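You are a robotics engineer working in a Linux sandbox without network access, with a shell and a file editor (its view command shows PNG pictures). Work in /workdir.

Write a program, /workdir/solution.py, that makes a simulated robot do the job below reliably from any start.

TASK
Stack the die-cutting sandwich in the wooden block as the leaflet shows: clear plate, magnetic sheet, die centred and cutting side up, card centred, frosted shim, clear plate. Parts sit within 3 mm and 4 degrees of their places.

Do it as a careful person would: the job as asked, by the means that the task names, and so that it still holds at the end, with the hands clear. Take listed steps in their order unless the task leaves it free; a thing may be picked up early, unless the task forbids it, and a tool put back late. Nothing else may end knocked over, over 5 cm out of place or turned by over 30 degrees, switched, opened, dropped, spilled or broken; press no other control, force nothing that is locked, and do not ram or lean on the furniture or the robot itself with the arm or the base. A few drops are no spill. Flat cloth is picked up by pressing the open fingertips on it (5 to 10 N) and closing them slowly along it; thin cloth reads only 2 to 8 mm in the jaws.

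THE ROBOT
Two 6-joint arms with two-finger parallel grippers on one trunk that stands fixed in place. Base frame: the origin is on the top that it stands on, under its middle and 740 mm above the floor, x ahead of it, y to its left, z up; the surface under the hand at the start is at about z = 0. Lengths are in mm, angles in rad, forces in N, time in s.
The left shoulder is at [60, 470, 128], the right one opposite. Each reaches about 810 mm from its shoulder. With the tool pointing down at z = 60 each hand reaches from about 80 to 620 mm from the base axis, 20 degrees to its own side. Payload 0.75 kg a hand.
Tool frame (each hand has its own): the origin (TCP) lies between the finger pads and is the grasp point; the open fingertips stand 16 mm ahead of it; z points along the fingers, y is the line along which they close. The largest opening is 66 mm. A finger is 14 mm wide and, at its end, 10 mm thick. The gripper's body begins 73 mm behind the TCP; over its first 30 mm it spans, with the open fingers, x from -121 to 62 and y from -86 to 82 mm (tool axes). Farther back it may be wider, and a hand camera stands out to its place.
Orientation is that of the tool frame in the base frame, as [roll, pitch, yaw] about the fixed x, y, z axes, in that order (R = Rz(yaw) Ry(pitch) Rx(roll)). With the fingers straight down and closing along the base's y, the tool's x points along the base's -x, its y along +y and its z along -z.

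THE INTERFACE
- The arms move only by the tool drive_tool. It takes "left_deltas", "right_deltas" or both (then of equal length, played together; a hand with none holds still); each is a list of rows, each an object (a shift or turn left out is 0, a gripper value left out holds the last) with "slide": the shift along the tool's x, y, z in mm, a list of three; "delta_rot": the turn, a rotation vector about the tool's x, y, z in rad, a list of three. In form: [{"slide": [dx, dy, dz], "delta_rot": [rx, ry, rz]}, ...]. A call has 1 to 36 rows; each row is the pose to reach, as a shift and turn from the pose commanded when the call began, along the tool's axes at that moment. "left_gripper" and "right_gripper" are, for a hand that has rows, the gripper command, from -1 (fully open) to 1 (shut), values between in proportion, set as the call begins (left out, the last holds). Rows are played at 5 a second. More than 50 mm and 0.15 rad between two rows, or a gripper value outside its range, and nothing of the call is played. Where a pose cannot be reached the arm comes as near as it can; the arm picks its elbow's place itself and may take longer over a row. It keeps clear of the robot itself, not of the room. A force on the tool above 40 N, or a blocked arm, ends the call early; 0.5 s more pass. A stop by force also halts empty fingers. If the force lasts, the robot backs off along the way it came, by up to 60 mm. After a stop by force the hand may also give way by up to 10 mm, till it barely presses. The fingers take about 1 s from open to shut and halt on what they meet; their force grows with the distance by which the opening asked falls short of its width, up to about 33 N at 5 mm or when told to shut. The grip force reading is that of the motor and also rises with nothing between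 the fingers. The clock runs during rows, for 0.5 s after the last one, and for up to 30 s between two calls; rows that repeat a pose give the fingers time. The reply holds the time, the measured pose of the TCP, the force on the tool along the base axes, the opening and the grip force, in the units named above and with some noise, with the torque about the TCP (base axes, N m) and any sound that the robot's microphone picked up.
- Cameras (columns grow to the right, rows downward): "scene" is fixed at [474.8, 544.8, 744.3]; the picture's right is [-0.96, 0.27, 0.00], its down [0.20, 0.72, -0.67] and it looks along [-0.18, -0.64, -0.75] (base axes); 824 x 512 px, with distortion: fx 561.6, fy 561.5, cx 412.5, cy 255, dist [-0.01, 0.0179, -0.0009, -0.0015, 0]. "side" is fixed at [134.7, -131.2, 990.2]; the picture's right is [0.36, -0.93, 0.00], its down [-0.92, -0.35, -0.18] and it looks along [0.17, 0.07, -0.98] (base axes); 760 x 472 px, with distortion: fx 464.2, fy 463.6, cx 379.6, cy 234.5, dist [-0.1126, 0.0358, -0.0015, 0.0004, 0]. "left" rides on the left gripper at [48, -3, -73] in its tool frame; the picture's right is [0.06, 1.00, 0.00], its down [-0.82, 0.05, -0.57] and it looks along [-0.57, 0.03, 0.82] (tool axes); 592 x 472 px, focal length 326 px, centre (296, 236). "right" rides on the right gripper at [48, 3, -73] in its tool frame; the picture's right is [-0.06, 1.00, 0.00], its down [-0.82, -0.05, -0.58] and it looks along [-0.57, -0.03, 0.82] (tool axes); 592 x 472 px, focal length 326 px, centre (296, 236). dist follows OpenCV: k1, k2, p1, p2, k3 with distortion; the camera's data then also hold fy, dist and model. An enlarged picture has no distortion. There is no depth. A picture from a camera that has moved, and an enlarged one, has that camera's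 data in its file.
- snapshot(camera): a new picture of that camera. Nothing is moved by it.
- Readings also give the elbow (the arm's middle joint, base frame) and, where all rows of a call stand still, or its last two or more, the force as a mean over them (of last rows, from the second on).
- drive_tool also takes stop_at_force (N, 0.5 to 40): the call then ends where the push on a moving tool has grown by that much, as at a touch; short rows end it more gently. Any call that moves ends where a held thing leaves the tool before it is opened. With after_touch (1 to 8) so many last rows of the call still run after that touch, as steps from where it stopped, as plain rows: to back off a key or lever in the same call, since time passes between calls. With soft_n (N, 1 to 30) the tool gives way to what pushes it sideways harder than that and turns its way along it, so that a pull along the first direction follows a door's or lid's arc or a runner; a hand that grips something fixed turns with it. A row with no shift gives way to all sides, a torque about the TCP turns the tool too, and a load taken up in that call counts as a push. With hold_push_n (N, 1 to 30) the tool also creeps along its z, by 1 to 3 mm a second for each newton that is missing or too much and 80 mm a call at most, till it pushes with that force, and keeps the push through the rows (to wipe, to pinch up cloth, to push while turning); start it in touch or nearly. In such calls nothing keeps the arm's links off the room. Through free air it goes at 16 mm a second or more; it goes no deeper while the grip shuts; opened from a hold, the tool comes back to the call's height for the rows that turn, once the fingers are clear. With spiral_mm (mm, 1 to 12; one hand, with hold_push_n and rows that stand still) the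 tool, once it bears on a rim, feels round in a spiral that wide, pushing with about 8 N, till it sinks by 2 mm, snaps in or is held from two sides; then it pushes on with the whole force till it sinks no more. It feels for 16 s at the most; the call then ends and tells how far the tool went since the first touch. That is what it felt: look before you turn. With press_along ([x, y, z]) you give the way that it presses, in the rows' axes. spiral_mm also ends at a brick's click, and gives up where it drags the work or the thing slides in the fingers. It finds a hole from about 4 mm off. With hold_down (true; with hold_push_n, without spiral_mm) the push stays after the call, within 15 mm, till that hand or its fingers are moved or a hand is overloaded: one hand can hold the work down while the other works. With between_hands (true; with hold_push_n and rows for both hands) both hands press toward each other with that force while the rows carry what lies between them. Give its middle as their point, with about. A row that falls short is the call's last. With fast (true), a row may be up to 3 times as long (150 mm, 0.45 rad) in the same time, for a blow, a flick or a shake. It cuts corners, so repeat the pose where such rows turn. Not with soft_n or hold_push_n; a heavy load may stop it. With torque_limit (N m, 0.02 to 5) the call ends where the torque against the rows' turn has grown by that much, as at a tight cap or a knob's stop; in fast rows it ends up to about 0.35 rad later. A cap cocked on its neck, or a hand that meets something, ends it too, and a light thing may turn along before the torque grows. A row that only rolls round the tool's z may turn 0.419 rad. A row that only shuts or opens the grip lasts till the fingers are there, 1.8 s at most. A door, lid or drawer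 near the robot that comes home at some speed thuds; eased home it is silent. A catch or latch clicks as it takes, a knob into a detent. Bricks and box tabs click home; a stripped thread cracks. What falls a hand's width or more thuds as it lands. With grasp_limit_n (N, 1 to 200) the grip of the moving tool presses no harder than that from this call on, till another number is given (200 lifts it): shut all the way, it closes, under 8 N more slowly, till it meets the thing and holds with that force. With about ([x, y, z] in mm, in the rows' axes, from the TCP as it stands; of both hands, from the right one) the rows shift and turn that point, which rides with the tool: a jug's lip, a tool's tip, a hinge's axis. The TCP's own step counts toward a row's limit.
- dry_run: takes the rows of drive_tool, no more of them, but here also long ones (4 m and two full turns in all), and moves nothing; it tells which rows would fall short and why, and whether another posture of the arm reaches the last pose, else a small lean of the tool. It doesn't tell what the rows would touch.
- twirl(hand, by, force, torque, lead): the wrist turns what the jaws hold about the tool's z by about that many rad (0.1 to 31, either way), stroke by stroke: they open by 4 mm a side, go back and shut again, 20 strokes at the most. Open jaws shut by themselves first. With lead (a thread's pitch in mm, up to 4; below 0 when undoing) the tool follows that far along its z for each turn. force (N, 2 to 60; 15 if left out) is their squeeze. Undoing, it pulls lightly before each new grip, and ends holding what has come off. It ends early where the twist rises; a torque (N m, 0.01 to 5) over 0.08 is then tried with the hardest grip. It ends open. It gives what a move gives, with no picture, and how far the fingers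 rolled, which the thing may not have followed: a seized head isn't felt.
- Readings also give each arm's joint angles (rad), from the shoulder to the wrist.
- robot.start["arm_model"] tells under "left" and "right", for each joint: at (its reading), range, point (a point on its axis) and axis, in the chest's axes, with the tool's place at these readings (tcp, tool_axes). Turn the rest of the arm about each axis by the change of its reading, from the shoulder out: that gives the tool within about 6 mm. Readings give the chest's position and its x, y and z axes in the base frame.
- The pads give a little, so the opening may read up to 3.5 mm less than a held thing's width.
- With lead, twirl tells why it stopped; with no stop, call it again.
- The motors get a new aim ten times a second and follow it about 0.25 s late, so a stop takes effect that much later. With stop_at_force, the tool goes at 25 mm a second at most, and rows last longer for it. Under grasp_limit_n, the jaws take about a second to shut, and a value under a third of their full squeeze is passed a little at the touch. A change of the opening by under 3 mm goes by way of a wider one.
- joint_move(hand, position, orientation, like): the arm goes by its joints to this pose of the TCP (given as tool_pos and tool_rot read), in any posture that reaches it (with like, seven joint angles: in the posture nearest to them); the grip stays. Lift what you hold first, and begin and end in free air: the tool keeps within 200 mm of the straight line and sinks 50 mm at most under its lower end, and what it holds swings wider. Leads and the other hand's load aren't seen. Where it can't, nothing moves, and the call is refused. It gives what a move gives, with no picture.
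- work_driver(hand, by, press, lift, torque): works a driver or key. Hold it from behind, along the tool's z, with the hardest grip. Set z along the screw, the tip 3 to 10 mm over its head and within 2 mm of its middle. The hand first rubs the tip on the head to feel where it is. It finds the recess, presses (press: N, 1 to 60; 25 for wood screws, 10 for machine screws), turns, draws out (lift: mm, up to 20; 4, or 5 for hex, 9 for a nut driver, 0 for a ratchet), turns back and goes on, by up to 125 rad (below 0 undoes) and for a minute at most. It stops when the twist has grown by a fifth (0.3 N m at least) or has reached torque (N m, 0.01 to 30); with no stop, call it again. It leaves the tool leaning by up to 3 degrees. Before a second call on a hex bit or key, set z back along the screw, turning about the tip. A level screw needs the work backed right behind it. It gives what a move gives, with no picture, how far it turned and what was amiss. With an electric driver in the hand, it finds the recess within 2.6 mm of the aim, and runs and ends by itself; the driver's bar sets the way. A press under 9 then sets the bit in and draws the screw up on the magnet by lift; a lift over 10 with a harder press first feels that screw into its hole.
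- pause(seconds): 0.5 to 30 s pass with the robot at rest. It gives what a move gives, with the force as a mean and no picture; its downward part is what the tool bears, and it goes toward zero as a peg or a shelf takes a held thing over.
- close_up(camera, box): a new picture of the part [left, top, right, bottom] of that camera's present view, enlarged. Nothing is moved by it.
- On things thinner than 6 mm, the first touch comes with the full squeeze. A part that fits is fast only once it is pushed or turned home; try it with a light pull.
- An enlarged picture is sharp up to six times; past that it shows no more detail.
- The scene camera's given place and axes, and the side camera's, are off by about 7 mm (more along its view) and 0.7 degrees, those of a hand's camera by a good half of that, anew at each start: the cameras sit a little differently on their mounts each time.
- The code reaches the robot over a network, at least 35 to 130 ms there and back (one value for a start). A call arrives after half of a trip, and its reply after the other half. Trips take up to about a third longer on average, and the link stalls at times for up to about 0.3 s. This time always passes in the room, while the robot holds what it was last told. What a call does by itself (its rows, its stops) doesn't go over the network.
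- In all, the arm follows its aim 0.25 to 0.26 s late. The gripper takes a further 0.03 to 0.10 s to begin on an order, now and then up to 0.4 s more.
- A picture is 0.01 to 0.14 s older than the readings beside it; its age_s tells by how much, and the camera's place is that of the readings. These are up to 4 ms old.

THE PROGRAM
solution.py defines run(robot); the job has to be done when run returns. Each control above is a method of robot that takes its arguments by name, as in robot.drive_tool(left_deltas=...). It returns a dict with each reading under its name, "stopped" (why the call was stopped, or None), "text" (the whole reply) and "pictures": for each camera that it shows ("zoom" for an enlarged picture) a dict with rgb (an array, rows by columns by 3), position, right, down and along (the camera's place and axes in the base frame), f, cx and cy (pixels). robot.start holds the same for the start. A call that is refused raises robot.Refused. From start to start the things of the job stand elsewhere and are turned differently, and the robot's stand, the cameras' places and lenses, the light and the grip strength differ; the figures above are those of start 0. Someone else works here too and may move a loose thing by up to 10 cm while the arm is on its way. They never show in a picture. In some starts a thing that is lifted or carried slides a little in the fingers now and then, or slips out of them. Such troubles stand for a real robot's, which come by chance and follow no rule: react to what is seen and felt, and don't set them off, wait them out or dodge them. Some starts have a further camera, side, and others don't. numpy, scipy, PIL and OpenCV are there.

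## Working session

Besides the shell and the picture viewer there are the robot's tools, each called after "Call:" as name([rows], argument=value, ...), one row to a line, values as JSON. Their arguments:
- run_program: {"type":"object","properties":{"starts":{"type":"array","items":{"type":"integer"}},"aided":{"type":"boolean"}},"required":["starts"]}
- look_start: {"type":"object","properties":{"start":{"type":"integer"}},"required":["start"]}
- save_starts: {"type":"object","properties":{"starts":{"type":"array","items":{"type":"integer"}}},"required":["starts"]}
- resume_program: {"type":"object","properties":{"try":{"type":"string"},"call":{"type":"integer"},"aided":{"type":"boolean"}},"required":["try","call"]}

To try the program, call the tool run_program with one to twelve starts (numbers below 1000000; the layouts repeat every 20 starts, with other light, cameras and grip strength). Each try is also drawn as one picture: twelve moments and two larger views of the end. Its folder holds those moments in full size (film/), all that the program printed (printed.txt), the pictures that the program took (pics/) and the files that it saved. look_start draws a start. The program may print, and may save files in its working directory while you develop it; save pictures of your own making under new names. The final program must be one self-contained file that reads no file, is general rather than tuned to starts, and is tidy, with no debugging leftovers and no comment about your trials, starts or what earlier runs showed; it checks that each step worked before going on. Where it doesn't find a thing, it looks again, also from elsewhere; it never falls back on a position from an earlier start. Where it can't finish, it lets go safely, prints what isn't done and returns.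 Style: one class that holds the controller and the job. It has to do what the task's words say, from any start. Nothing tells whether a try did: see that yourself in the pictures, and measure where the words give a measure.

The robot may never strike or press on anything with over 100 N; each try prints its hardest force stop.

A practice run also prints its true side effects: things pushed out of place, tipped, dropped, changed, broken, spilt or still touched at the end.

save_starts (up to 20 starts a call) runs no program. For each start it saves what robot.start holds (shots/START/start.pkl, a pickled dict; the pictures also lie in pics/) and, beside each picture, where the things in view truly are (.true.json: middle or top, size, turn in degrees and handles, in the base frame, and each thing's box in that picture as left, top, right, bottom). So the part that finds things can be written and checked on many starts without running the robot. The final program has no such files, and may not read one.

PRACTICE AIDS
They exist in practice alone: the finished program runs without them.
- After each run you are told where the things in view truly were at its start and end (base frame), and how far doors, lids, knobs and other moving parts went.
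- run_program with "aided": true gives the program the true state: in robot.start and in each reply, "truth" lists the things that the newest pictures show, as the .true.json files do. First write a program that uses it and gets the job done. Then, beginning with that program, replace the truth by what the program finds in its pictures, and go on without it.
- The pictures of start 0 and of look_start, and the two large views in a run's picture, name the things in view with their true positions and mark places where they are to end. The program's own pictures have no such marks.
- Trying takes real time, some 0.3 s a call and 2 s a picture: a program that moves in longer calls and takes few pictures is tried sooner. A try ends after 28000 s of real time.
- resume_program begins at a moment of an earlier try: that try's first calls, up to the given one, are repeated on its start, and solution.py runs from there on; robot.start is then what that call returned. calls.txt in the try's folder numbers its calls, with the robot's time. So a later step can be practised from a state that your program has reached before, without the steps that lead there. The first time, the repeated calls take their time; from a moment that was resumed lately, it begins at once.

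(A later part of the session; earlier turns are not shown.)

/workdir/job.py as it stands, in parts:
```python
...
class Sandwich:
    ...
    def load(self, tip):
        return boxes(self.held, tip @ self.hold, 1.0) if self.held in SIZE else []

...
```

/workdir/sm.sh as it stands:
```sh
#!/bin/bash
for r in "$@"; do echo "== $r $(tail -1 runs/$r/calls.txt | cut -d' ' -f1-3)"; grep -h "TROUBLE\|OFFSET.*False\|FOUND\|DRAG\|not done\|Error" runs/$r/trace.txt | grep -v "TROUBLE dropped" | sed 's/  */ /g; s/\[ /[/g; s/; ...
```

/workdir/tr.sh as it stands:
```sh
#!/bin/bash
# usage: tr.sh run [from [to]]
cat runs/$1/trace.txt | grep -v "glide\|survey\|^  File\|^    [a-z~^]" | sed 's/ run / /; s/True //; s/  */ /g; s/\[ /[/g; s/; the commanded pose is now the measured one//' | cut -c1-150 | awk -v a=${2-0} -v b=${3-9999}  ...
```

Call:
run_program(starts=[200,204,212,221,227,228,233,239], aided=true)

```text
start 200: the program ran to its end; ended at 678 s after 400 calls; force stops 0; side effects: none; picture: runs/045_start200/film.png
truly, at the start (base frame, mm): lay-up block middle [299.0, -49.0, 31.0], turned -13.0 degrees; narrow cutting plate middle [288.0, 178.0, 19.0], turned -89.0 degrees; narrow magnetic sheet middle [424.0, -240.0, 18.0], turned -89.0 degrees; snowflake die middle [440.0, 31.0, 18.0], turned -89.0 degrees; card panel middle [442.0, -74.0, 18.0], turned -89.0 degrees; narrow frosted shim middle [418.0, 180.0, 18.0], turned -89.0 degrees; narrow cutting plate middle [294.0, -241.0, 19.0], turned -89.0 degrees; green project board middle [366.0, -30.0, 9.0], turned -89.0 degrees; sandwich leaflet middle [638.0, -42.0, 133.0], turned -89.0 degrees
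truly, at the end (base frame, mm): lay-up block middle [299.0, -50.0, 31.0], turned -13.0 degrees; narrow cutting plate middle [300.0, -50.0, 45.0], turned -13.0 degrees; narrow magnetic sheet middle [299.0, -50.0, 39.0], turned 167.0 degrees; snowflake die middle [299.0, -50.0, 40.0], turned 167.0 degrees; card panel middle [300.0, -50.0, 42.0], turned 167.0 degrees; narrow frosted shim middle [300.0, -50.0, 43.0], turned -13.0 degrees; narrow cutting plate middle [299.0, -49.0, 37.0], turned 167.0 degrees
not done: []

start 204: the program ran to its end; ended at 1032 s after 542 calls; force stops 0; side effects: none; picture: runs/045_start204/film.png
truly, at the start (base frame, mm): lay-up block middle [262.0, 98.0, 29.0], turned -20.0 degrees; narrow cutting plate middle [286.0, 271.0, 19.0], turned -92.0 degrees; narrow magnetic sheet middle [404.0, -153.0, 18.0], turned -92.0 degrees; snowflake die middle [432.0, 117.0, 18.0], turned -92.0 degrees; card panel middle [429.0, 12.0, 18.0], turned -92.0 degrees; narrow frosted shim middle [416.0, 267.0, 18.0], turned -92.0 degrees; narrow cutting plate middle [274.0, -149.0, 19.0], turned -92.0 degrees; green project board middle [355.0, 59.0, 9.0], turned -92.0 degrees; sandwich leaflet middle [641.0, 72.0, 133.0], turned -92.0 degrees
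truly, at the end (base frame, mm): lay-up block middle [262.0, 100.0, 29.0], turned -18.0 degrees; narrow cutting plate middle [261.0, 100.0, 44.0], turned -18.0 degrees; narrow magnetic sheet middle [261.0, 100.0, 38.0], turned -18.0 degrees; snowflake die middle [263.0, 100.0, 39.0], turned 163.0 degrees; card panel middle [261.0, 99.0, 41.0], turned -17.0 degrees; narrow frosted shim middle [262.0, 100.0, 42.0], turned -18.0 degrees; narrow cutting plate middle [262.0, 100.0, 35.0], turned -17.0 degrees
not done: []

start 212: the program ran to its end; ended at 450 s after 271 calls; force stops 0; side effects: none; picture: runs/045_start212/film.png
truly, at the start (base frame, mm): lay-up block middle [220.0, 66.0, 31.0], turned -92.0 degrees; narrow cutting plate middle [197.0, 277.0, 19.0], turned -92.0 degrees; narrow magnetic sheet middle [314.0, -147.0, 18.0], turned -92.0 degrees; snowflake die middle [342.0, 123.0, 18.0], turned -92.0 degrees; card panel middle [339.0, 18.0, 18.0], turned -92.0 degrees; narrow frosted shim middle [326.0, 273.0, 18.0], turned -92.0 degrees; narrow cutting plate middle [184.0, -143.0, 19.0], turned -92.0 degrees; green project board middle [265.0, 65.0, 9.0], turned -92.0 degrees; sandwich leaflet middle [537.0, 70.0, 133.0], turned -90.0 degrees
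truly, at the end (base frame, mm): lay-up block middle [221.0, 66.0, 31.0], turned -92.0 degrees; narrow cutting plate middle [220.0, 65.0, 45.0], turned -92.0 degrees; narrow magnetic sheet middle [221.0, 66.0, 39.0], turned -91.0 degrees; snowflake die middle [221.0, 66.0, 40.0], turned -91.0 degrees; card panel middle [221.0, 65.0, 42.0], turned -91.0 degrees; narrow frosted shim middle [220.0, 66.0, 43.0], turned -92.0 degrees; narrow cutting plate middle [221.0, 66.0, 37.0], turned -92.0 degrees
not done: []

start 221: the program ran to its end; ended at 488 s after 278 calls; force stops 0; side effects: none; picture: runs/045_start221/film.png
truly, at the start (base frame, mm): lay-up block middle [166.0, 103.0, 31.0], turned -26.0 degrees; narrow cutting plate middle [185.0, 295.0, 19.0], turned -95.0 degrees; narrow magnetic sheet middle [278.0, -135.0, 18.0], turned -95.0 degrees; snowflake die middle [322.0, 132.0, 18.0], turned -95.0 degrees; card panel middle [312.0, 28.0, 18.0], turned -95.0 degrees; narrow frosted shim middle [315.0, 283.0, 18.0], turned -95.0 degrees; narrow cutting plate middle [149.0, -124.0, 19.0], turned -95.0 degrees; green project board middle [242.0, 79.0, 9.0], turned -95.0 degrees; sandwich leaflet middle [539.0, 180.0, 133.0], turned -91.0 degrees
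truly, at the end (base frame, mm): lay-up block middle [169.0, 103.0, 31.0], turned -27.0 degrees; narrow cutting plate middle [169.0, 103.0, 45.0], turned -27.0 degrees; narrow magnetic sheet middle [169.0, 104.0, 39.0], turned -27.0 degrees; snowflake die middle [168.0, 103.0, 40.0], turned 154.0 degrees; card panel middle [170.0, 103.0, 42.0], turned -26.0 degrees; narrow frosted shim middle [170.0, 103.0, 43.0], turned -27.0 degrees; narrow cutting plate middle [169.0, 104.0, 37.0], turned -27.0 degrees
not done: []

start 227: the program ran to its end; ended at 512 s after 299 calls; force stops 0; side effects: none; picture: runs/045_start227/film.png
truly, at the start (base frame, mm): lay-up block middle [221.0, 19.0, 31.0], turned -99.0 degrees; narrow cutting plate middle [182.0, 209.0, 19.0], turned -90.0 degrees; narrow magnetic sheet middle [315.0, -210.0, 18.0], turned -90.0 degrees; snowflake die middle [333.0, 60.0, 18.0], turned -90.0 degrees; card panel middle [334.0, -45.0, 18.0], turned -90.0 degrees; narrow frosted shim middle [312.0, 210.0, 18.0], turned -90.0 degrees; narrow cutting plate middle [185.0, -211.0, 19.0], turned -90.0 degrees; sandwich leaflet middle [535.0, 11.0, 133.0], turned -87.0 degrees; green project board middle [259.0, 0.0, 9.0], turned -90.0 degrees
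truly, at the end (base frame, mm): lay-up block middle [221.0, 18.0, 31.0], turned -99.0 degrees; narrow cutting plate middle [221.0, 19.0, 45.0], turned -98.0 degrees; narrow magnetic sheet middle [220.0, 18.0, 39.0], turned -99.0 degrees; snowflake die middle [221.0, 20.0, 40.0], turned -98.0 degrees; card panel middle [219.0, 17.0, 42.0], turned -98.0 degrees; narrow frosted shim middle [221.0, 19.0, 43.0], turned -98.0 degrees; narrow cutting plate middle [221.0, 18.0, 37.0], turned -99.0 degrees
not done: []

start 228: the program ran to its end; ended at 652 s after 346 calls; force stops 0; side effects: none; picture: runs/045_start228/film.png
truly, at the start (base frame, mm): lay-up block middle [200.0, 84.0, 31.0], turned 58.0 degrees; narrow cutting plate middle [195.0, 280.0, 19.0], turned -90.0 degrees; narrow magnetic sheet middle [325.0, -140.0, 18.0], turned -90.0 degrees; snowflake die middle [345.0, 130.0, 18.0], turned -90.0 degrees; card panel middle [345.0, 25.0, 18.0], turned -90.0 degrees; narrow frosted shim middle [325.0, 280.0, 18.0], turned -90.0 degrees; narrow cutting plate middle [195.0, -140.0, 19.0], turned -90.0 degrees; green project board middle [270.0, 70.0, 9.0], turned -90.0 degrees; sandwich leaflet middle [542.0, 142.0, 133.0], turned -88.0 degrees
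truly, at the end (base frame, mm): lay-up block middle [200.0, 83.0, 31.0], turned 57.0 degrees; narrow cutting plate middle [200.0, 83.0, 45.0], turned -122.0 degrees; narrow magnetic sheet middle [200.0, 84.0, 39.0], turned -123.0 degrees; snowflake die middle [200.0, 84.0, 40.0], turned -122.0 degrees; card panel middle [200.0, 83.0, 42.0], turned -124.0 degrees; narrow frosted shim middle [200.0, 84.0, 43.0], turned -123.0 degrees; narrow cutting plate middle [200.0, 84.0, 37.0], turned -122.0 degrees
not done: []

start 233: the program ran to its end; ended at 676 s after 373 calls; force stops 0; side effects: none; picture: runs/045_start233/film.png
truly, at the start (base frame, mm): lay-up block middle [263.0, 64.0, 31.0], turned 134.0 degrees; narrow cutting plate middle [282.0, 255.0, 19.0], turned -96.0 degrees; narrow magnetic sheet middle [368.0, -176.0, 18.0], turned -96.0 degrees; snowflake die middle [415.0, 90.0, 18.0], turned -96.0 degrees; card panel middle [405.0, -14.0, 18.0], turned -96.0 degrees; narrow frosted shim middle [411.0, 242.0, 18.0], turned -96.0 degrees; narrow cutting plate middle [238.0, -163.0, 19.0], turned -96.0 degrees; green project board middle [335.0, 38.0, 9.0], turned -96.0 degrees; sandwich leaflet middle [634.0, 21.0, 133.0], turned -89.0 degrees
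truly, at the end (base frame, mm): lay-up block middle [261.0, 61.0, 31.0], turned 134.0 degrees; narrow cutting plate middle [261.0, 61.0, 45.0], turned -45.0 degrees; narrow magnetic sheet middle [260.0, 60.0, 39.0], turned -46.0 degrees; snowflake die middle [261.0, 61.0, 40.0], turned 135.0 degrees; card panel middle [260.0, 61.0, 42.0], turned -45.0 degrees; narrow frosted shim middle [261.0, 60.0, 43.0], turned -45.0 degrees; narrow cutting plate middle [260.0, 61.0, 37.0], turned -45.0 degrees
not done: []

start 239: the program ran to its end; ended at 441 s after 287 calls; force stops 0; side effects: none; picture: runs/045_start239/film.png
truly, at the start (base frame, mm): lay-up block middle [225.0, 38.0, 31.0], turned 76.0 degrees; narrow cutting plate middle [274.0, 256.0, 19.0], turned -90.0 degrees; narrow magnetic sheet middle [405.0, -164.0, 18.0], turned -90.0 degrees; snowflake die middle [425.0, 106.0, 18.0], turned -90.0 degrees; card panel middle [425.0, 1.0, 18.0], turned -90.0 degrees; narrow frosted shim middle [404.0, 256.0, 18.0], turned -90.0 degrees; narrow cutting plate middle [275.0, -164.0, 19.0], turned -90.0 degrees; green project board middle [350.0, 46.0, 9.0], turned -90.0 degrees; sandwich leaflet middle [632.0, 65.0, 133.0], turned -92.0 degrees
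truly, at the end (base frame, mm): lay-up block middle [225.0, 38.0, 31.0], turned 76.0 degrees; narrow cutting plate middle [225.0, 37.0, 45.0], turned -104.0 degrees; narrow magnetic sheet middle [225.0, 37.0, 39.0], turned -104.0 degrees; snowflake die middle [225.0, 36.0, 40.0], turned -103.0 degrees; card panel middle [225.0, 39.0, 42.0], turned -104.0 degrees; narrow frosted shim middle [225.0, 37.0, 43.0], turned -104.0 degrees; narrow cutting plate middle [225.0, 37.0, 37.0], turned -104.0 degrees
not done: []
```

```bash
cd /workdir; N=14 ./sm.sh 045_start200 045_start204 045_start212 045_start221 045_start227 045_start228 045_start233 045_start239
```

```text
== 045_start200 400 677.8 s
381 OFFSET die [-1.91 1.73 -0. 0. 0. 0.02] False
462 FOUND magnet #49-50 [-68, -18, 29] -14 1 TRUE ([-67, -19, 30], -14, 0)
not done: []
== 045_start204 542 1032.2 s
340 OFFSET magnet [-1.64 0.13 3.87 0.03 2.8 0.36] False
340 FOUND magnet #27-28 [-95, 38, 33] -17 3 TRUE ([-95, 38, 33], -16, 3)
457 FOUND lower plate #33-35 [-94, 39, 27] -16 0 TRUE ([-94, 38, 26], -16, 1)
952 FOUND shim #96-97 [-94, 38, 33] -17 0 TRUE ([-94, 38, 33], -16, 1)
not done: []
== 045_start212 271 450.4 s
209 OFFSET die [2.65 2.72 -0. 0. 0. 0.38] False
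281 FOUND magnet #30-31 [-45, 0, 29] -90 0 TRUE ([-44, -1, 30], -89, 0)
not done: []
== 045_start221 278 487.9 s
233 OFFSET die [-3.27 1.06 -0. 0. 0. 0.12] False
304 FOUND magnet #33-34 [-74, 18, 30] -22 1 TRUE ([-75, 19, 30], -22, 0)
380 FOUND card #41-42 [-74, 18, 32] -21 0 TRUE ([-75, 18, 33], -21, 0)
not done: []
== 045_start227 299 511.5 s
240 OFFSET die [1.83 1.26 -0. 0. 0. 2.42] False
327 FOUND magnet #36-38 [-38, 19, 29] 81 1 TRUE ([-39, 18, 30], 81, 0)
not done: []
== 045_start228 346 652.4 s
215 OFFSET die [2.18 -0.73 -0. 0. 0. 0.75] False
386 FOUND magnet #30-36 [-70, 14, 30] 57 1 TRUE ([-70, 14, 30], 57, 0)
582 FOUND shim #62-63 [-70, 14, 34] 57 1 TRUE ([-70, 14, 34], 57, 0)
not done: []
== 045_start233 373 676.4 s
92 FOUND lower plate #3-4 [-75, -210, 9] 90 0 TRUE ([-75, -210, 10], -90, 0)
349 OFFSET die [-5.22 3.8 -0. 0. 0. -1.89] False
421 FOUND magnet #43-44 [-76, 14, 29] -40 1 TRUE ([-77, 14, 30], -40, 0)
507 FOUND card #54-55 [-76, 15, 32] -39 0 TRUE ([-77, 15, 33], -39, 0)
not done: []
== 045_start239 287 441.0 s
not done: []
```

```bash
cd /workdir; ./tr.sh 045_start233 290 425; echo; ./tr.sh 045_start221 190 235
```

```text
290 rise [77. 58.46 56.74] 40.0
296 look #27 c143 place carry_over [5.23 13.5 -0.58] [1.3 1.82 -0.45] tip [-73.15 22.05 52.03] gap 40.0
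296 held [0.07 0.08 0.26 0. 0. 0.62] 1.06 40.0
299 align 0 [-1.06 0.02 0.85] [-0.06 0.28 -0.04] [4.64 -9.98 -0.4 -0.63 -0.54 0.43]
299 look #28 c145 place sight_in [5.38 13.78 -0.98] [1.41 1.81 -0.44] tip [-73.34 15.12 45.13] gap 40.0
299 held [-0.08 0.06 -0.11 -0. -0. -0.14] 1.05 40.0
299 guide magnet [0.61 -0.49 0. 0. 0. -0.01] 0.96
303 look #29 c149 place sight_in [5.49 13.66 -0.9 ] [1.37 1.8 -0.47] tip [-74.33 14.97 37.71] gap 40.0
303 held [-0.02 -0. -0.01 -0. 0. 0.05] 1.06 40.0
303 guide magnet [0.07 -0.02 0. 0. 0. 0. ] 0.9
 >> 152 drive_tool die (0.7 -0.7) z [46.0, 50.0] yaw 0 tilt 1
307 settle [-75.14 16.16 31.83]
307 gate die [1.24 -1.71 1.39] [-0.73 -0.04 -0.11]
309 rise [-73.56 14.59 57.73] 40.0
310 look #30 c155 place carry_over [5.15 13.35 -0.74] [1.39 1.87 -0.54] tip [-76.73 16.31 58.6 ] gap 40.0
310 held [0.1 -0.21 0.24 -0. -0. 0.05] 1.09 40.0
313 align 0 [0.28 -1.51 2.38] [-0.26 -0.03 0.07] [5.11 -10.79 -6.24 -0.98 0.76 2.71]
316 align 1 [-1.24 -0.25 -0.31] [0.14 0.28 0. ] [6.19 -7.67 -10.3 1.76 6.16 2.77]
316 look #31 c158 place sight_in [5.41 13.56 -0.81] [1.4 1.78 -0.41] tip [-72.47 14.7 46.49] gap 40.0
316 held [-0.14 0.23 -0.25 -0. -0. -0.2 ] 1.04 40.0
316 guide magnet [-0.06 -0. 0. 0. 0. -0. ] 0.96
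321 look #32 c163 place sight_in [5.61 13.58 -1.03] [1.38 1.82 -0.4 ] tip [-74.02 14.25 37.88] gap 40.0
321 held [0.05 -0.03 0.04 0. -0. 0.03] 1.06 40.0
321 guide magnet [0.06 0.01 0. 0. 0. -0. ] 0.9
326 settle [-75.21 16.64 32.48]
326 gate die [1.29 -2.18 0.74] [-0.31 -0.08 -0.09]
328 rise [-74.69 16.33 56.08] 40.0
328 look #33 c170 place carry_over [5.29 13.49 -0.71] [1.33 1.83 -0.57] tip [-77.91 19.56 57.92] gap 40.0
328 held [0.05 -0.17 0.2 0. 0. -0.15] 1.07 40.0
331 align 0 [-1.16 -0.73 -0.12] [0.17 0.02 0.04] [8.84 -6.98 -7.18 -2.48 4.33 7.22]
331 look #34 c172 place sight_in [5.15 13.44 -0.86] [1.42 1.76 -0.44] tip [-72.97 14.98 46.23] gap 40.0
331 held [-0.05 0.12 -0.16 -0. 0. 0.23] 1.04 40.0
331 guide magnet [-0.02 -0.01 0. 0. 0. 0. ] 0.96
335 look #35 c176 place sight_in [5.38 13.57 -1.16] [1.36 1.84 -0.49] tip [-73.87 14.36 37.34] gap 40.0
335 held [0.01 0.12 -0.19 -0. 0. 0.06] 1.07 40.0
335 guide magnet [0. 0.02 0. 0. 0. -0. ] 0.98
340 settle [-74.67 14.99 32.94]
340 gate die [0.8 -0.48 0.28] [-0.18 -0.14 -0.27]
342 jaws [-74.68 15.09 32.74]
 >> 182 drive_tool die (-5.0 3.4) z [39.0, 41.0] yaw -2 tilt 0
344 jaws [-74.81 15.22 32.65]
345 rise [-73.99 14.99 51.96] 49.4
349 look #36 c185 locate view [4.89 13.52 -0.16] [1.1 1.92 -0.46] tip [-119. 54.28 96.82] gap 66.2
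349 recognise die [-73.55 8.19 30. ] [0. 0. -41.61] 0.95
349 OFFSET die [-5.22 3.8 -0. 0. 0. -1.89] False
349 plan die 7.62 left [0. 0. 0.] [0. 0.] -75.0 12 0.0
356 look #37 c187 pick hover [5.21 13.61 -0.7 ] [1.4 1.85 -0.46] tip [-78.12 11.75 58.05] gap 53.7
359 align 0 [1.61 1.31 1.02] [0.07 -0.43 0.15] [5.89 -12.18 -2.55 -1.1 0.62 8.74]
359 look #38 c189 advance pick [5.4 13.76 -0.83] [1.39 1.78 -0.45] tip [-74.97 7.03 40.85] gap 53.7
359 hover die [-73.78 8.26 30. ] 1.07
 >> 193 drive_tool sheet (0.0 -0.0) z [38.0, 39.0] yaw 1 tilt 0
 >> 193 drive_tool plate (0.7 -0.7) z [35.0, 38.0] yaw 0 tilt 0
 >> 198 drive_tool sheet (-0.7 -0.7) z [38.0, 39.0] yaw 1 tilt 0
369 settle [-73.92 8.2 29.95]
 >> 199 drive_tool sheet (0.7 0.7) z [38.0, 39.0] yaw 0 tilt 0
 >> 199 drive_tool die (-6.4 3.4) z [39.0, 41.0] yaw -2 tilt 0
 >> 199 drive_tool plate (1.4 0.0) z [35.0, 38.0] yaw 1 tilt 0
372 jaws [-73.08 6.46 30.24]
372 shut die 39.7 [-0.35 1.26 0.24] 0
 >> 200 drive_tool sheet (0.7 0.7) z [38.0, 39.0] yaw 0 tilt 0
 >> 200 drive_tool plate (1.4 0.0) z [35.0, 38.0] yaw 1 tilt 0
374 rise [-73.5 7.65 55.56] 39.7
375 look #39 c202 place carry_over [5.13 13.52 -0.82] [1.35 1.87 -0.55] tip [-77.73 13.75 59.3 ] gap 39.7
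375 held [0.04 -0.11 0.87 0. 0. -0.2 ] 1.08 39.7
378 align 0 [1.62 1.19 0.63] [0.06 -0.14 -0.02] [3.51 -11.38 -4.45 -0.2 3.21 4.09]
380 align 1 [-0. -1.27 -0.79] [-0.19 0.16 -0.13] [3.02 -8.16 -6.98 4.47 1.35 -0.49]
380 look #40 c205 place sight_in [5.43 13.6 -0.8 ] [1.33 1.78 -0.48] tip [-75.41 14.5 53.18] gap 39.7
380 held [0.02 -0. 0.13 -0. 0. -0. ] 1.06 39.7
380 guide magnet [-0.54 0.25 0. 0. 0. -0. ] 0.93
 >> 209 drive_tool die (0.7 -0.7) z [45.0, 48.0] yaw 1 tilt 0
 >> 210 drive_tool die (0.0 -0.0) z [43.0, 46.0] yaw 1 tilt 0
386 look #41 c211 place sight_in [5.49 13.53 -0.95] [1.35 1.75 -0.42] tip [-76.16 13.28 34.52] gap 39.7
386 held [0.05 -0.13 0.59 0. 0. -0.14] 1.05 39.7
386 guide magnet [0.12 0.05 0. 0. 0. 0. ] 0.85
 >> 212 drive_tool die (0.0 -0.0) z [41.0, 44.0] yaw 1 tilt 0
 >> 213 drive_tool die (0.0 -0.0) z [39.0, 42.0] yaw 1 tilt 0
 >> 214 drive_tool sheet (0.7 0.7) z [38.0, 39.0] yaw 0 tilt 0
 >> 214 drive_tool die (0.0 -0.0) z [39.0, 41.0] yaw 1 tilt 0
 >> 214 drive_tool plate (1.4 0.0) z [35.0, 38.0] yaw 1 tilt 0
391 settle [-75.69 12.88 29.82]
391 gate die [-0.48 0.42 -0.25] [-0.11 -0.06 -0.66]
 >> 216 drive_tool sheet (1.4 0.0) z [38.0, 39.0] yaw 0 tilt 0
 >> 216 drive_tool die (0.7 -0.7) z [39.0, 41.0] yaw 1 tilt 0
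392 jaws [-75.75 13.66 30.12]
 >> 217 drive_tool sheet (0.7 0.7) z [38.0, 39.0] yaw 0 tilt 0
394 jaws [-75.4 13.45 30.02]
 >> 218 drive_tool block (261.0, 61.0, 31.0, 134.0, 0)
 >> 218 drive_tool sheet (-0.0 1.4) z [38.0, 39.0] yaw 0 tilt 0
 >> 218 drive_tool plate (0.7 0.7) z [35.0, 38.0] yaw 1 tilt 0
396 rise [-75.61 13.72 49.33] 49.3
400 look #42 c220 locate view [4.73 13.4 -0.15] [1.15 1.91 -0.48] tip [-120.37 57.01 97.24] gap 66.2
400 recognise die [-74.9 14.41 30. ] [0. 0. -39.22] 0.9
400 OFFSET die [-0.49 -0.23 -0. 0. 0. 0.43] True
400 plan card 3.22 left [-7.6 0. 1.27] [15. 0.] 180.0 12 6.5
402 look #43 c222 locate view [4.74 13.58 -0. ] [1.18 1.85 -0.53] tip [-121.82 56.72 97.28] gap 66.2
402 recognise magnet [-77.8 13.71 35.75] [1.9 5.13 -38.47] 0.11
402 options ([-76, 15, 31, 9], 0.23) ([-79, 14, 42, 25], 0.02) ([-64, 5, 29, 5], -0.1) ([-38, -15, 34, 18], 0.28)
402 seek magnet 1 [-37.84 -15.46 33.91] [-16.14 9.65 -38.17] 0.28
421 look #44 c224 seek view [4.55 13.06 -0.28] [1.05 1.97 -0.72] tip [-82.4 -6.37 107.77] gap 66.2
421 options ([-76, 14, 29, 1], 0.88) ([-78, 15, 32, 0], 0.24) ([-64, 4, 29, 1], -0.1) ([-77, 16, 40, 22], 0.06) ([-66, 5, 35, 9], 0.37) ([-66, 5, 37, 
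421 seek magnet 2 [-76.23 14.47 28.91] [-1.13 0.48 -39.67] 0.88
421 OFFSET magnet [0.57 0.79 -0.09 1.2 -0.06 -0. ] True
421 FOUND magnet #43-44 [-76, 14, 29] -40 1 TRUE ([-77, 14, 30], -40, 0)
421 plan card 3.22 left [-7.6 0. 1.27] [15. 0.] 180.0 12 6.5

190 rise [75.79 59.45 56.01] 39.5
195 look #20 c101 place carry_over [-2.45 -5.67 0.79] [-1.14 1.71 -0.82] tip [-77.25 18.99 53.49] gap 39.5
195 held [-0.01 -0.08 0.27 -0. 0. 0.38] 1.08 39.5
198 align 0 [-0.25 0.72 -1.28] [-0.01 0.27 -0.01] [1.75 -8.2 -1.81 2.01 -1.97 -0.89]
198 look #21 c103 place sight_in [-2. -5.85 0.54] [-1.14 1.59 -0.76] tip [-76.09 16.35 46.87] gap 39.5
198 held [-0.01 -0. 0.07 -0. 0. 0.16] 1.06 39.5
198 guide magnet [-0.03 -0.1 0. 0. 0. 0. ] 0.93
202 look #22 c107 place sight_in [-2.24 -5.5 0.7 ] [-1.08 1.6 -0.73] tip [-76.76 18.1 38.63] gap 39.5
202 held [-0.01 0.31 -0.46 0. 0. -0.24] 1.08 39.5
202 guide magnet [-0. 0.04 0. 0. 0. -0. ] 0.98
207 settle [-76.85 18.9 33.13]
207 gate die [0.11 -1.42 0.15] [-0.2 0.2 0.12]
209 rise [-76.4 17.92 56.04] 39.5
210 look #23 c115 place carry_over [-2.49 -5.72 0.84] [-1.15 1.59 -0.85] tip [-78.75 20.78 56.49] gap 39.5
210 held [0.02 -0.29 0.4 -0. 0. 0.07] 1.06 39.5
214 align 0 [-0.03 0.98 -0.12] [0.19 -0.03 -0.18] [3.11 -9.33 -1.87 -2.05 1.44 -0.84]
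214 look #24 c117 place sight_in [-2.17 -5.49 0.67] [-1.11 1.59 -0.83] tip [-76.47 16.46 45.77] gap 39.5
214 held [-0.07 -0.15 0.3 0. 0. 0.08] 1.06 39.5
214 guide magnet [0.01 -0.03 0. 0. 0. 0. ] 0.96
217 look #25 c121 place sight_in [-2.04 -5.34 0.73] [-1.17 1.62 -0.73] tip [-76.93 17.71 38.63] gap 39.5
217 held [0.06 0.41 -0.57 0. -0. -0.19] 1.08 39.5
217 guide magnet [-0. 0.03 0. 0. 0. -0. ] 0.98
223 settle [-77.24 18.45 32.73]
223 gate die [0.51 -1.01 0.54] [-0.17 -0.29 -0.07]
224 jaws [-77.11 18.44 32.64]
 >> 128 drive_tool die (2.7 -0.9) z [39.0, 41.0] yaw 0 tilt 0
226 jaws [-77.01 18.35 32.54]
228 rise [-76.07 18.36 52.45] 49.3
233 look #26 c131 locate view [-4.66 -6.32 0.96] [-1.17 1.97 -1.06] tip [-134.42 39.56 97.48] gap 65.8
233 recognise die [-74.11 15.2 30. ] [0. 0. -20.8] 1.03
233 OFFSET die [-3.27 1.06 -0. 0. 0. 0.12] False
233 plan die 7.51 left [0. 0. 0.] [0. 0.] -75.0 12 0.0
```

```bash
cd /workdir; cat t26.py t32.py; cat dev.py | head -60; cat t8.py
```

```text
import pickle,sys
_,T=pickle.load(open('/workdir/runs/%s/truth.pkl'%sys.argv[1],'rb')); S=pickle.load(open('/workdir/runs/%s/states.pkl'%sys.argv[1],'rb'))
for n,call,t,things,lg,rg in T:
    if int(sys.argv[2])<=n<=int(sys.argv[3]) and n in S:
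        s=S[n]['state']; h=S[n]['hand']
        print(n,t,s[h+'_tool_pos'],s[h+'_force'],s[h+'_finger_gap'],*[(th['name'].split()[-1][:3],*[int(c) for c in th['centre'][:2]],[int(z) for z in th['foot_top_z']],int(th['yaw']),th['tilt']) for th in things if th['name'].split()[-1] in sys.argv[4:]])
import pickle,glob,sys,re,numpy as np
from dev import *
exec(open('geo.py').read())
np.set_printoptions(precision=1,suppress=True,linewidth=200)
for run in sorted(sum((glob.glob('/workdir/runs/'+a) for a in sys.argv[1:]),[])):
    try: S=pickle.load(open(run+'/states.pkl','rb'))
    except Exception: continue
    ns=sorted(S)
    for i,(a,b) in enumerate(zip(ns,ns[1:])):
        s,t=S[a],S[b]
        h=s['hand']
        if s['held']=='die' and t['held']=='die' and t['state'][h+'_finger_gap']>44 and s['state'][h+'_finger_gap']<42:
            def tip(s):
                R=Rotation.from_euler('xyz',s['state'][h+'_tool_rot']).as_matrix()
                return nudged(s['base']@frame(R,s['state'][h+'_tool_pos'])@shift(*TIP_IN_TOOL),s['error'][h])
            T=tip(s); die=T@s['hold']; blk=s['poses']['block']
            if np.linalg.norm(twist(die,blk)[:2])>10: continue
            if i+4>=len(ns): continue
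            u=S[ns[i+4]]
            rel0=(inverse(blk)@die)[:3,3]; rel1=(inverse(u['poses']['block'])@u['poses']['die'])[:3,3]
            if u['poses']['block'][:3,0]@blk[:3,0]<0: rel1=rel1*(-1,-1,1)
            mv=blk[:3,:3]@((rel1-rel0)*(1,1,0)); yaw=yaw_of(T)
            print(run[14:],a,h[0],'drop %.1f'%(rel0[2]-30),'at',rel0[:2],'->',rel1[:2],'tool xy',(turn([0,0,-yaw])@mv)[:2]*(1,-1),'hold',s['hold'][:3,3],'lean',np.degrees(np.arcsin(T[2,:2])),'dietilt',np.degrees(np.arcsin((inverse(T)@frame(np.eye(3)))[:3,:3]@die[:3,2]-(inverse(T)[:3,:3]@[0,0,1])))[:2],'yaw rel %.0f'%wrap(np.degrees(yaw-yaw_of(blk)),180),'tipmv',(inverse(T)@tip(t))[:3,3])
import pickle,sys,time
exec(open('/workdir/geo.py').read()+open('/workdir/vis.py').read())
np.set_printoptions(precision=2,suppress=True,linewidth=220)
from mont import mont
def draw(pic,kind,T,solids=(),scale=2,img=None,col=(0,0,255)):
    if img is None: img=cv2.resize(pic['rgb'][:,:,::-1],None,fx=scale,fy=scale,interpolation=cv2.INTER_CUBIC)
    view=inverse(pic['pose'])@T; P,_=outline(kind,inverse(view)[:3,3])
    k=in_sight(pic,carry(T,P),list(solids)+(boxes(kind,T,-0.3) if kind=='block' else []))
    for u,v in pixels(pic,carry(view,P[k])): cv2.circle(img,(int(u*scale*16-8),int(v*scale*16-8)),18,col,-1,cv2.LINE_AA,4)
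    return img
def rel(A,B):
    D=inverse(A)@B; return np.r_[D[:3,3],np.degrees(Rotation.from_matrix(D[:3,:3]).as_rotvec())]

def logs(run):
    import glob
    return sum((pickle.load(open(f,'rb')) for f in sorted(glob.glob(f'/workdir/runs/{run}/log*.pkl'))),[])
from dev import *
L=logs(sys.argv[1]); ims=[]
for j in sys.argv[2:]:
    z=j.endswith('z'); j=int(j.rstrip('z')); im=L[j]['pics'][-1 if z else 0]['rgb'][:,:,::-1].copy(); cv2.putText(im,'#%d'%j,(5,20),0,.7,(0,0,255),2); ims.append(im)
mont(ims,'tmp/j1.png',min(len(ims),3 if len(ims)!=4 else 2),None)
```

```bash
cd /workdir; python t32.py '036*' '037*' '038*' '039*' '04*' | cut -c1-220; python t26.py 045_start233 176 184 die; python - <<'P'
import pickle
S=pickle.load(open('/workdir/runs/045_start233/states.pkl','rb'))
for n in range(178,184):
    if n in S: print(n,S[n]['state']['left_gripper_force'],S[n]['state']['left_finger_gap'],S[n]['state']['time_s'])
P
cat e8.py; ls runs | tail -22
```

```text
036_start200 114 l drop 9.4 at [-1.2 -0. ] -> [0.2 4.6] tool xy [-4.2 -2.5] hold [-0.6  0.1 -4.9] lean [-13.6   0.4] dietilt [-1.2 -0. ] yaw rel -76 tipmv [ 0.6 -0.3  1.3]
036_start200 163 r drop 2.8 at [ 0.3 -0. ] -> [ 2.1 -0.9] tool xy [ 0.4 -2. ] hold [ 1.6  0.  -0.2] lean [-0.4  0.2] dietilt [-0.4 -0.2] yaw rel 76 tipmv [-0.1  1.5  0.1]
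036_start200 215 r drop 3.3 at [-0.  -0.6] -> [ 1.7 -0.3] tool xy [-0.7 -1.6] hold [ 1.4  0.  -0.3] lean [-0.6  0.5] dietilt [-0.3 -0.4] yaw rel 75 tipmv [0.5 0.2 0.1]
036_start209 140 l drop 4.4 at [-0.8 -0.7] -> [-1.2 -0.5] tool xy [-0.1  0.4] hold [-1.2  0.  -1.4] lean [ 0.4 -0.1] dietilt [-0.  0.] yaw rel 74 tipmv [ 0.5 -0.4  0.5]
036_start212 118 l drop 6.2 at [-0.  -1.3] -> [ 1.7 -5.4] tool xy [ 3.6 -2.7] hold [-0.3 -0.  -3.3] lean [ 0.1 -0. ] dietilt [0.1 0.1] yaw rel 75 tipmv [0.3 0.  0.2]
036_start212 237 l drop 8.8 at [0.9 0.5] -> [-0.8  1.7] tool xy [-0.7  2. ] hold [ 3.1  0.  -0.9] lean [-1.6 -2.7] dietilt [0.5 0.5] yaw rel 75 tipmv [-1.   1.9  0. ]
036_start214 126 l drop 9.2 at [-0.8 -0.8] -> [-1.9 -1. ] tool xy [0.4 1. ] hold [-1.8  0.  -6.4] lean [-4.4  0.9] dietilt [-0.6 -0.8] yaw rel 75 tipmv [-1.2 -1.2 -0. ]
036_start214 174 l drop 3.1 at [-1.2 -0.8] -> [-0.2 -0.3] tool xy [-0.7 -0.8] hold [ 0.4 -0.  -0.4] lean [0.2 0.1] dietilt [-0.5 -0.3] yaw rel 75 tipmv [-0.6 -0.8  0.1]
036_start215 125 l drop 7.6 at [-0.3 -0.4] -> [3.1 1. ] tool xy [-2.2 -3. ] hold [ 0.3  0.1 -4.9] lean [0.3 0.7] dietilt [-0.1 -0.4] yaw rel 76 tipmv [-0.1 -0.1  0.6]
036_start215 160 l drop 2.2 at [-0.8 -0.2] -> [2.6 1. ] tool xy [-2. -3.] hold [ 0.7  0.1 -1.1] lean [-0.1  0.3] dietilt [-0.2 -0.4] yaw rel 76 tipmv [ 0.1 -0.1  0.1]
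036_start215 197 l drop 2.1 at [1.1 0. ] -> [2.1 1.3] tool xy [-1.5 -0.7] hold [-0.6  0.1 -0.2] lean [1.3 1.1] dietilt [-1.4 -1.3] yaw rel 75 tipmv [0.  0.2 0.2]
036_start216 128 l drop 10.0 at [-0.5 -0.6] -> [-0.6 -3.2] tool xy [ 2.5 -0.6] hold [-1.   0.  -6.9] lean [0.3 0.4] dietilt [-0.1 -0.2] yaw rel 75 tipmv [-0.   0.3  0.7]
036_start216 162 l drop 2.5 at [-0.2 -0.3] -> [-3.  -1.4] tool xy [1.8 2.4] hold [-2.1  0.1 -0.1] lean [0.3 0.4] dietilt [-0.2 -0.5] yaw rel 75 tipmv [0.4 0.2 0. ]
036_start216 199 l drop 2.3 at [-0.8 -0.7] -> [ 1.6 -1.3] tool xy [-0.1 -2.5] hold [-0.3  0.1  0.1] lean [0.1 0.2] dietilt [-0.2 -0.3] yaw rel 76 tipmv [ 0.1 -0.   0. ]
036_start217 155 l drop 10.0 at [-1.1 -0.2] -> [-1.9 -0.3] tool xy [0.4 0.8] hold [ 2.2  0.  -7.1] lean [0.2 0.2] dietilt [-0.2 -0.4] yaw rel 75 tipmv [-0.4 -0.2 -0. ]
036_start217 189 l drop 2.9 at [-0.6  0. ] -> [0.1 0.3] tool xy [-0.5 -0.7] hold [ 0.2  0.1 -0.3] lean [-0. -0.] dietilt [-0.1 -0.1] yaw rel 75 tipmv [0.4 0.2 0.4]
045_start200 205 l drop 9.6 at [ 0.2 -0.2] -> [-1.9  1.7] tool xy [-2.4  1.6] hold [-1.5  0.  -6.6] lean [-15.1   0.1] dietilt [-0.1  0.1] yaw rel -75 tipmv [0.1 0.1 0.1]
045_start200 247 r drop -0.0 at [ 0.6 -0. ] -> [0.5 0.1] tool xy [-0.1  0.1] hold [0.  0.  0.1] lean [-0.8  0. ] dietilt [0.2 0. ] yaw rel 75 tipmv [-0.5 -0.8 -0.1]
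045_start204 402 l drop 10.0 at [-0.6 -0.9] -> [-0.7 -0.6] tool xy [-0.3  0.1] hold [ 0.3  0.  -6.8] lean [-0.1 -0.1] dietilt [-0.   0.3] yaw rel -74 tipmv [ 0.6 -0.2  1.3]
045_start212 114 l drop 8.9 at [-0.9 -0.2] -> [2.7 2.7] tool xy [-3.7 -2.7] hold [-1.3  0.  -6.3] lean [0.4 0.6] dietilt [-0.2 -0.6] yaw rel 75 tipmv [0.3 0.3 0.1]
045_start212 153 l drop 0.8 at [0.4 0.3] -> [0.3 0.8] tool xy [-0.5  0.2] hold [ 0.2  0.1 -0.9] lean [-0.4 -0.1] dietilt [ 0.1 -0.2] yaw rel 76 tipmv [-1.1  0.5  0.1]
045_start221 127 l drop 9.5 at [ 0.7 -0.8] -> [-3.3  1.1] tool xy [-0.8  4.3] hold [-0.2  0.1 -6.9] lean [-0.   0.4] dietilt [0.  0.2] yaw rel 75 tipmv [-0.   0.1  0.1]
045_start221 163 l drop 0.3 at [-0.9  0.3] -> [0.9 1.4] tool xy [-0.6 -2. ] hold [ 1.1  0.1 -0.4] lean [-0.4  0.1] dietilt [-0.  -0.1] yaw rel -75 tipmv [-0.6  0.2 -0.8]
045_start227 136 l drop 8.2 at [-0.5 -0.5] -> [1.8 1.3] tool xy [-2.2 -1.8] hold [-0.3  0.  -7.7] lean [0.2 0.4] dietilt [-0.3 -0.1] yaw rel 76 tipmv [-0.5  0.8 -0.1]
045_start227 173 l drop 1.5 at [-0.8 -0.2] -> [-1.9  0.3] tool xy [-0.2  1.2] hold [-0.3  0.  -0.9] lean [-0.5  0.2] dietilt [ 0.  -0.4] yaw rel 75 tipmv [-1.8  0.9  0.3]
045_start228 115 l drop 9.2 at [0.1 0.1] -> [ 2.2 -0.7] tool xy [ 0.3 -2.2] hold [-2.5 -0.1 -6.7] lean [0.2 0.7] dietilt [-0.  -0.3] yaw rel 75 tipmv [0.9 0.4 0.2]
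045_start228 159 l drop 0.8 at [0.6 0.2] -> [ 0. -0.] tool xy [0.4 0.5] hold [ 0.1 -0.  -0.6] lean [-0.6 -0.3] dietilt [0.6 0.1] yaw rel 75 tipmv [ 1.  -3.2 -0.1]
045_start233 181 l drop 9.1 at [1.  0.1] -> [-5.2  3.8] tool xy [-5.2  5. ] hold [-0.7 -0.  -6.4] lean [0.2 0.3] dietilt [-0.1  0.2] yaw rel -75 tipmv [ 0.1 -0.2  0.1]
045_start233 216 l drop 1.5 at [-0.1 -0.5] -> [-0.5 -0.2] tool xy [-0.4  0.3] hold [ 1.6 -0.  -1.4] lean [-0.4  0.1] dietilt [-0.1 -0. ] yaw rel -73 tipmv [-0.1  0.4  0.1]
045_start239 132 l drop 8.3 at [-2.5 -1.7] -> [1.8 0.3] tool xy [-3.1 -3.7] hold [-2.2 -0.6 -6.9] lean [0.6 0.4] dietilt [-0.5 -0.6] yaw rel 75 tipmv [-1.1 -0.2 -0. ]
177 337.4 [257.2, 50.6, 62.8] [-0.9, -0.1, 1.6] 40.0 ('die', 262, 60, [52, 55], 134, 1)
178 338.4 [257.4, 50.0, 60.9] [0.8, -0.7, 2.3] 40.0 ('die', 262, 60, [50, 53], 134, 1)
179 339.4 [257.0, 50.6, 59.5] [0.8, -0.9, 1.0] 40.0 ('die', 262, 60, [48, 51], 134, 1)
180 340.2 [256.8, 51.0, 59.1] [1.7, -3.0, 0.5] 40.0 ('die', 262, 61, [48, 51], 134, 1)
181 341.8 [256.8, 51.1, 58.9] [0.1, -1.4, -0.1] 40.5 ('die', 262, 61, [48, 51], 134, 1)
182 343.5 [256.7, 51.2, 58.8] [-0.4, -1.0, 0.6] 49.4 ('die', 262, 54, [39, 41], 132, 0)
183 345.3 [257.5, 50.8, 78.1] [0.6, 0.0, -3.8] 49.4 ('die', 262, 54, [39, 41], 132, 0)
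184 349.1 [221.6, 94.9, 122.0] [3.0, -6.2, 0.4] 66.2 ('die', 262, 54, [39, 41], 132, 0)
178 17.6 40.0 338.4
179 17.9 40.0 339.4
180 17.1 40.0 340.2
181 2.2 40.5 341.8
182 0.1 49.4 343.5
183 0.1 49.4 345.3


def where(x, tag):
    pics = x.look(x.hand)
    b = x.poses['block']
    guess = x.tip(x.hand) @ x.hold
    pose, share = fit(pics[:1], 'die', guess, (7, 7, 7, 0, 0, 0.1))
    t = [t for t in x.robot.things if 'die' in t['name']]
    print('WHERE', tag, 'in hand', (inverse(x.tip(x.hand)) @ pose)[:3, 3], 'in block', offset(pose, x.seat('die'))[:3], round(share, 2), 'tip', x.tip(x.hand)[:3, 3], 'gap', x.gap(x.hand), x.state[x.hand + '_gripper_force'], [(q['centre'], q['foot_top_z'], q['tilt']) for q in t])


def experiment(x):
    h = x.hand
    where(x, 'start')
    if VARIANT == 0:
        x.set_jaws(h, 49)
    if VARIANT == 1:
        x.set_jaws(h, 0, grasp_limit_n=1)
        where(x, 'soft')
        x.set_jaws(h, 49)
    if VARIANT == 2:
        x.set_jaws(h, 42.8)
        where(x, 'loose')
        x.set_jaws(h, 49)
    if VARIANT == 3:
        x.set_jaws(h, 66)
    where(x, 'open')


def experiment(x):
    h = x.hand
    where(x, 'start')
    x.see_held(x.look(h))
    goal = shift(z=-x.press) @ x.seat('die') @ inverse(x.hold) if 0 else None
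    here = x.tip(h)
    left = offset(here @ x.hold, x.seat('die'))[2]
    x.glide(h, shift(z=-left - 0.7) @ here)
    x.settle(h)
    where(x, 'down')
    if VARIANT:
        x.set_jaws(h, 0, grasp_limit_n=1)
        where(x, 'soft')
    x.set_jaws(h, 49)
    where(x, 'open')
    x.rise(h, 20)
    where(x, 'up')
036_start209
036_start212
036_start214
036_start215
036_start216
036_start217
037_start215
038_start215
039_start215
040_start216
041_start216
042_start200
043_start216
044_start215
045_start200
045_start204
045_start212
045_start221
045_start227
045_start228
045_start233
045_start239
```

```bash
cd /workdir; ./tr.sh 045_start221 340 381 | grep -v ">>"; echo; ./tr.sh 045_start233 470 508 | grep -v ">>" | tail -12; echo; ./tr.sh 045_start228 545 583 | grep -v ">>" | tail -12; echo; ./tr.sh 045_start204 915 953 | grep -v ">>" | tail -10
```

```text
342 align 0 [-1.46 1.5 -0.51] [-0.05 0.29 0.27] [4.73 -10.88 -2.02 0.78 0.87 7.08]
344 align 1 [0.34 -0.19 -1.23] [0.16 -0.24 -0.24] [7.13 -7.02 -3.18 -4.43 -0.65 7.73]
344 look #39 c190 place sight_in [-3.07 -6.06 0.9 ] [-1.45 1.63 -0.77] tip [-74.37 18.31 47.18] gap 51.1
344 slid? [-0.02 0.07 0.16 -0.08 0.2 0.03] 0.6 0.67
344 held [-0.02 0.06 0.13 0. 0.16 0.04] 0.67 51.1
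344 guide block [0.03 -0.13 0. 0. 0. 0. ] 0.79
349 look #40 c194 place sight_in [-3.08 -6.03 0.98] [-1.38 1.67 -0.78] tip [-74.04 17.9 39.76] gap 51.1
349 held [0.03 -0.09 -0.22 -0. -0.26 -0.05] 1.0 51.1
349 guide block [-0.03 -0.02 0. 0. 0. 0. ] 0.79
354 settle [-74.37 18.18 35.16]
354 gate card [0.22 -0.17 -0.28] [-0.08 0.02 -0.36]
355 jaws [-74.34 17.96 34.96]
357 jaws [-74.37 18.16 34.86]
359 rise [-73.95 18.27 55.56] 58.8
360 look #41 c203 locate view [-4.41 -6.39 0.91] [-1.24 1.97 -1. ] tip [-129.75 41.16 96.92] gap 65.6
360 recognise card [-73.87 17.96 32. ] [0. 0. -20.78] 0.36
360 options ([-74, 18, 32, 1], 0.26) ([-74, 18, 32, 0], 0.36) ([-70, 28, 31, 1], -0.1) ([-70, 28, 32, 0], 0.0) ([-89, 11, 34, 13], -0.1) ([-60, 13, 35
360 seek card 1 [-73.87 17.96 32. ] [0. 0. -20.78] 0.36
380 look #42 c205 seek view [-3.24 -5.95 0.63] [-1.41 1.63 -0.97] tip [-50.55 73.69 96.9 ] gap 65.6
380 options ([-74, 18, 32, 1], 0.58) ([-74, 18, 32, 0], 0.84) ([-58, 25, 32, 1], -0.08) ([-58, 25, 32, 0], 0.0) ([-81, 34, 33, 1], -0.1) ([-81, 33, 32
380 seek card 2 [-73.95 17.86 32. ] [0. 0. -20.82] 0.84
380 OFFSET card [0.08 -0.24 -0. 0. 0. 0.68] True
380 FOUND card #41-42 [-74, 18, 32] -21 0 TRUE ([-75, 18, 33], -21, 0)
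380 plan shim 0.08 left [-0. 0. 0.] [0. 0.] 180.0 12 7.0

487 jaws [-80.77 18.77 33.9 ]
489 rise [-79.05 19.54 53.6 ] 58.8
490 look #54 c267 locate view [4.78 13.36 0.77] [1.18 2.02 -0.5 ] tip [-123.78 57.26 93.19] gap 65.6
490 recognise card [-76.52 14.86 32. ] [0. 0. -39.39] 0.59
490 options ([-77, 15, 33, 0], 0.49) ([-77, 15, 32, 0], 0.59) ([-84, 22, 36, 13], 0.35) ([-83, 11, 36, 14], -0.01) ([-69, 24, 33, 2], -0.1) ([-69, 24,
490 seek card 1 [-76.52 14.87 32. ] [0. 0. -39.39] 0.59
507 look #55 c269 seek view [4.94 12.71 -0.34] [1.18 2.06 -0.64] tip [-67.23 74.27 98.87] gap 65.6
507 options ([-76, 15, 32, 1], 0.7) ([-76, 15, 32, 0], 0.8) ([-67, 7, 32, 2], -0.1) ([-67, 7, 32, 0], 0.0) ([-94, 14, 34, 1], -0.1) ([-94, 14, 32, 0],
507 seek card 2 [-76.41 14.95 32. ] [0. 0. -39.36] 0.8
507 OFFSET card [-0.98 -0.16 -0. 0. 0. 0.36] True
507 FOUND card #54-55 [-76, 15, 32] -39 0 TRUE ([-77, 15, 33], -39, 0)
507 plan shim 0.08 left [-0. 0. 0.] [0. 0.] 180.0 12 7.0

557 rise [-68.93 14.65 54.77] 63.0
558 look #62 c307 locate view [11.81 12.68 -1.59] [4.09 1.85 -2.25] tip [-41.8 61.03 97.03] gap 65.8
558 recognise shim [-70.2 13.61 33. ] [0. 0. 57.25] 0.52
558 options ([-69, 15, 34, 0], 0.9) ([-70, 14, 33, 0], 0.57) ([-69, 16, 35, 1], 0.9) ([-69, 15, 37, 5], 0.27) ([-61, 25, 45, 21], -0.03) ([-49, 47, 34
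558 seek shim 1 [-69.46 15.18 34.43] [-0.04 0.13 57.22] 0.9
582 look #63 c309 seek view [13.07 13.74 -1.69] [4.19 1.55 -2.06] tip [-88.32 71.89 97.49] gap 65.8
582 options ([-70, 14, 34, 1], 0.9) ([-70, 14, 33, 0], 0.71) ([-70, 14, 34, 1], 0.9) ([-70, 14, 33, 0], 0.7) ([-79, 1, 34, 1], -0.1) ([-79, 3, 37, 5],
582 seek shim 2 [-70.02 14.44 33.73] [-0.61 -0.3 57.27] 0.9
582 veiled card [0.53 -0.24 -1.14] 0.14
582 OFFSET shim [-0.61 -0.58 0.73 0.65 -0.03 -0.31] True
582 FOUND shim #62-63 [-70, 14, 34] 57 1 TRUE ([-70, 14, 34], 57, 0)
582 plan upper plate 0.05 left [-0. 0. 0.] [0. 0.] 180.0 12 6.0

935 recognise shim [-93.96 38.24 33. ] [0. 0. -16.67] 0.57
935 options ([-94, 38, 32, 1], 0.9) ([-94, 38, 33, 0], 0.95) ([-98, 40, 38, 13], 0.07) ([-109, 44, 42, 19], 0.05) ([-74, 32, 34, 4], 0.2) ([-74, 33, 3
935 seek shim 1 [-94.17 38.29 33. ] [0. 0. -16.64] 0.95
952 look #97 c491 seek view [-2.99 -6.36 -0.48] [-1.56 -1.4 -3.4 ] tip [-87.39 114.61 97.78] gap 65.7
952 options ([-94, 38, 32, 1], 0.9) ([-94, 38, 33, 0], 0.95) ([-94, 38, 32, 1], 0.9) ([-94, 38, 33, 0], 0.95) ([-79, 34, 33, 1], -0.1) ([-102, 41, 32,
952 seek shim 2 [-94.01 38.43 33. ] [0. 0. -16.9] 0.95
952 veiled card [-1.37 -0.49 0.15] 0.23
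952 OFFSET shim [-0.2 -0.2 -0. 0. 0. -0.28] True
952 FOUND shim #96-97 [-94, 38, 33] -17 0 TRUE ([-94, 38, 33], -16, 1)
952 plan upper plate 0.05 left [-0. 0. 0.] [0. 0.] 180.0 12 6.0
```

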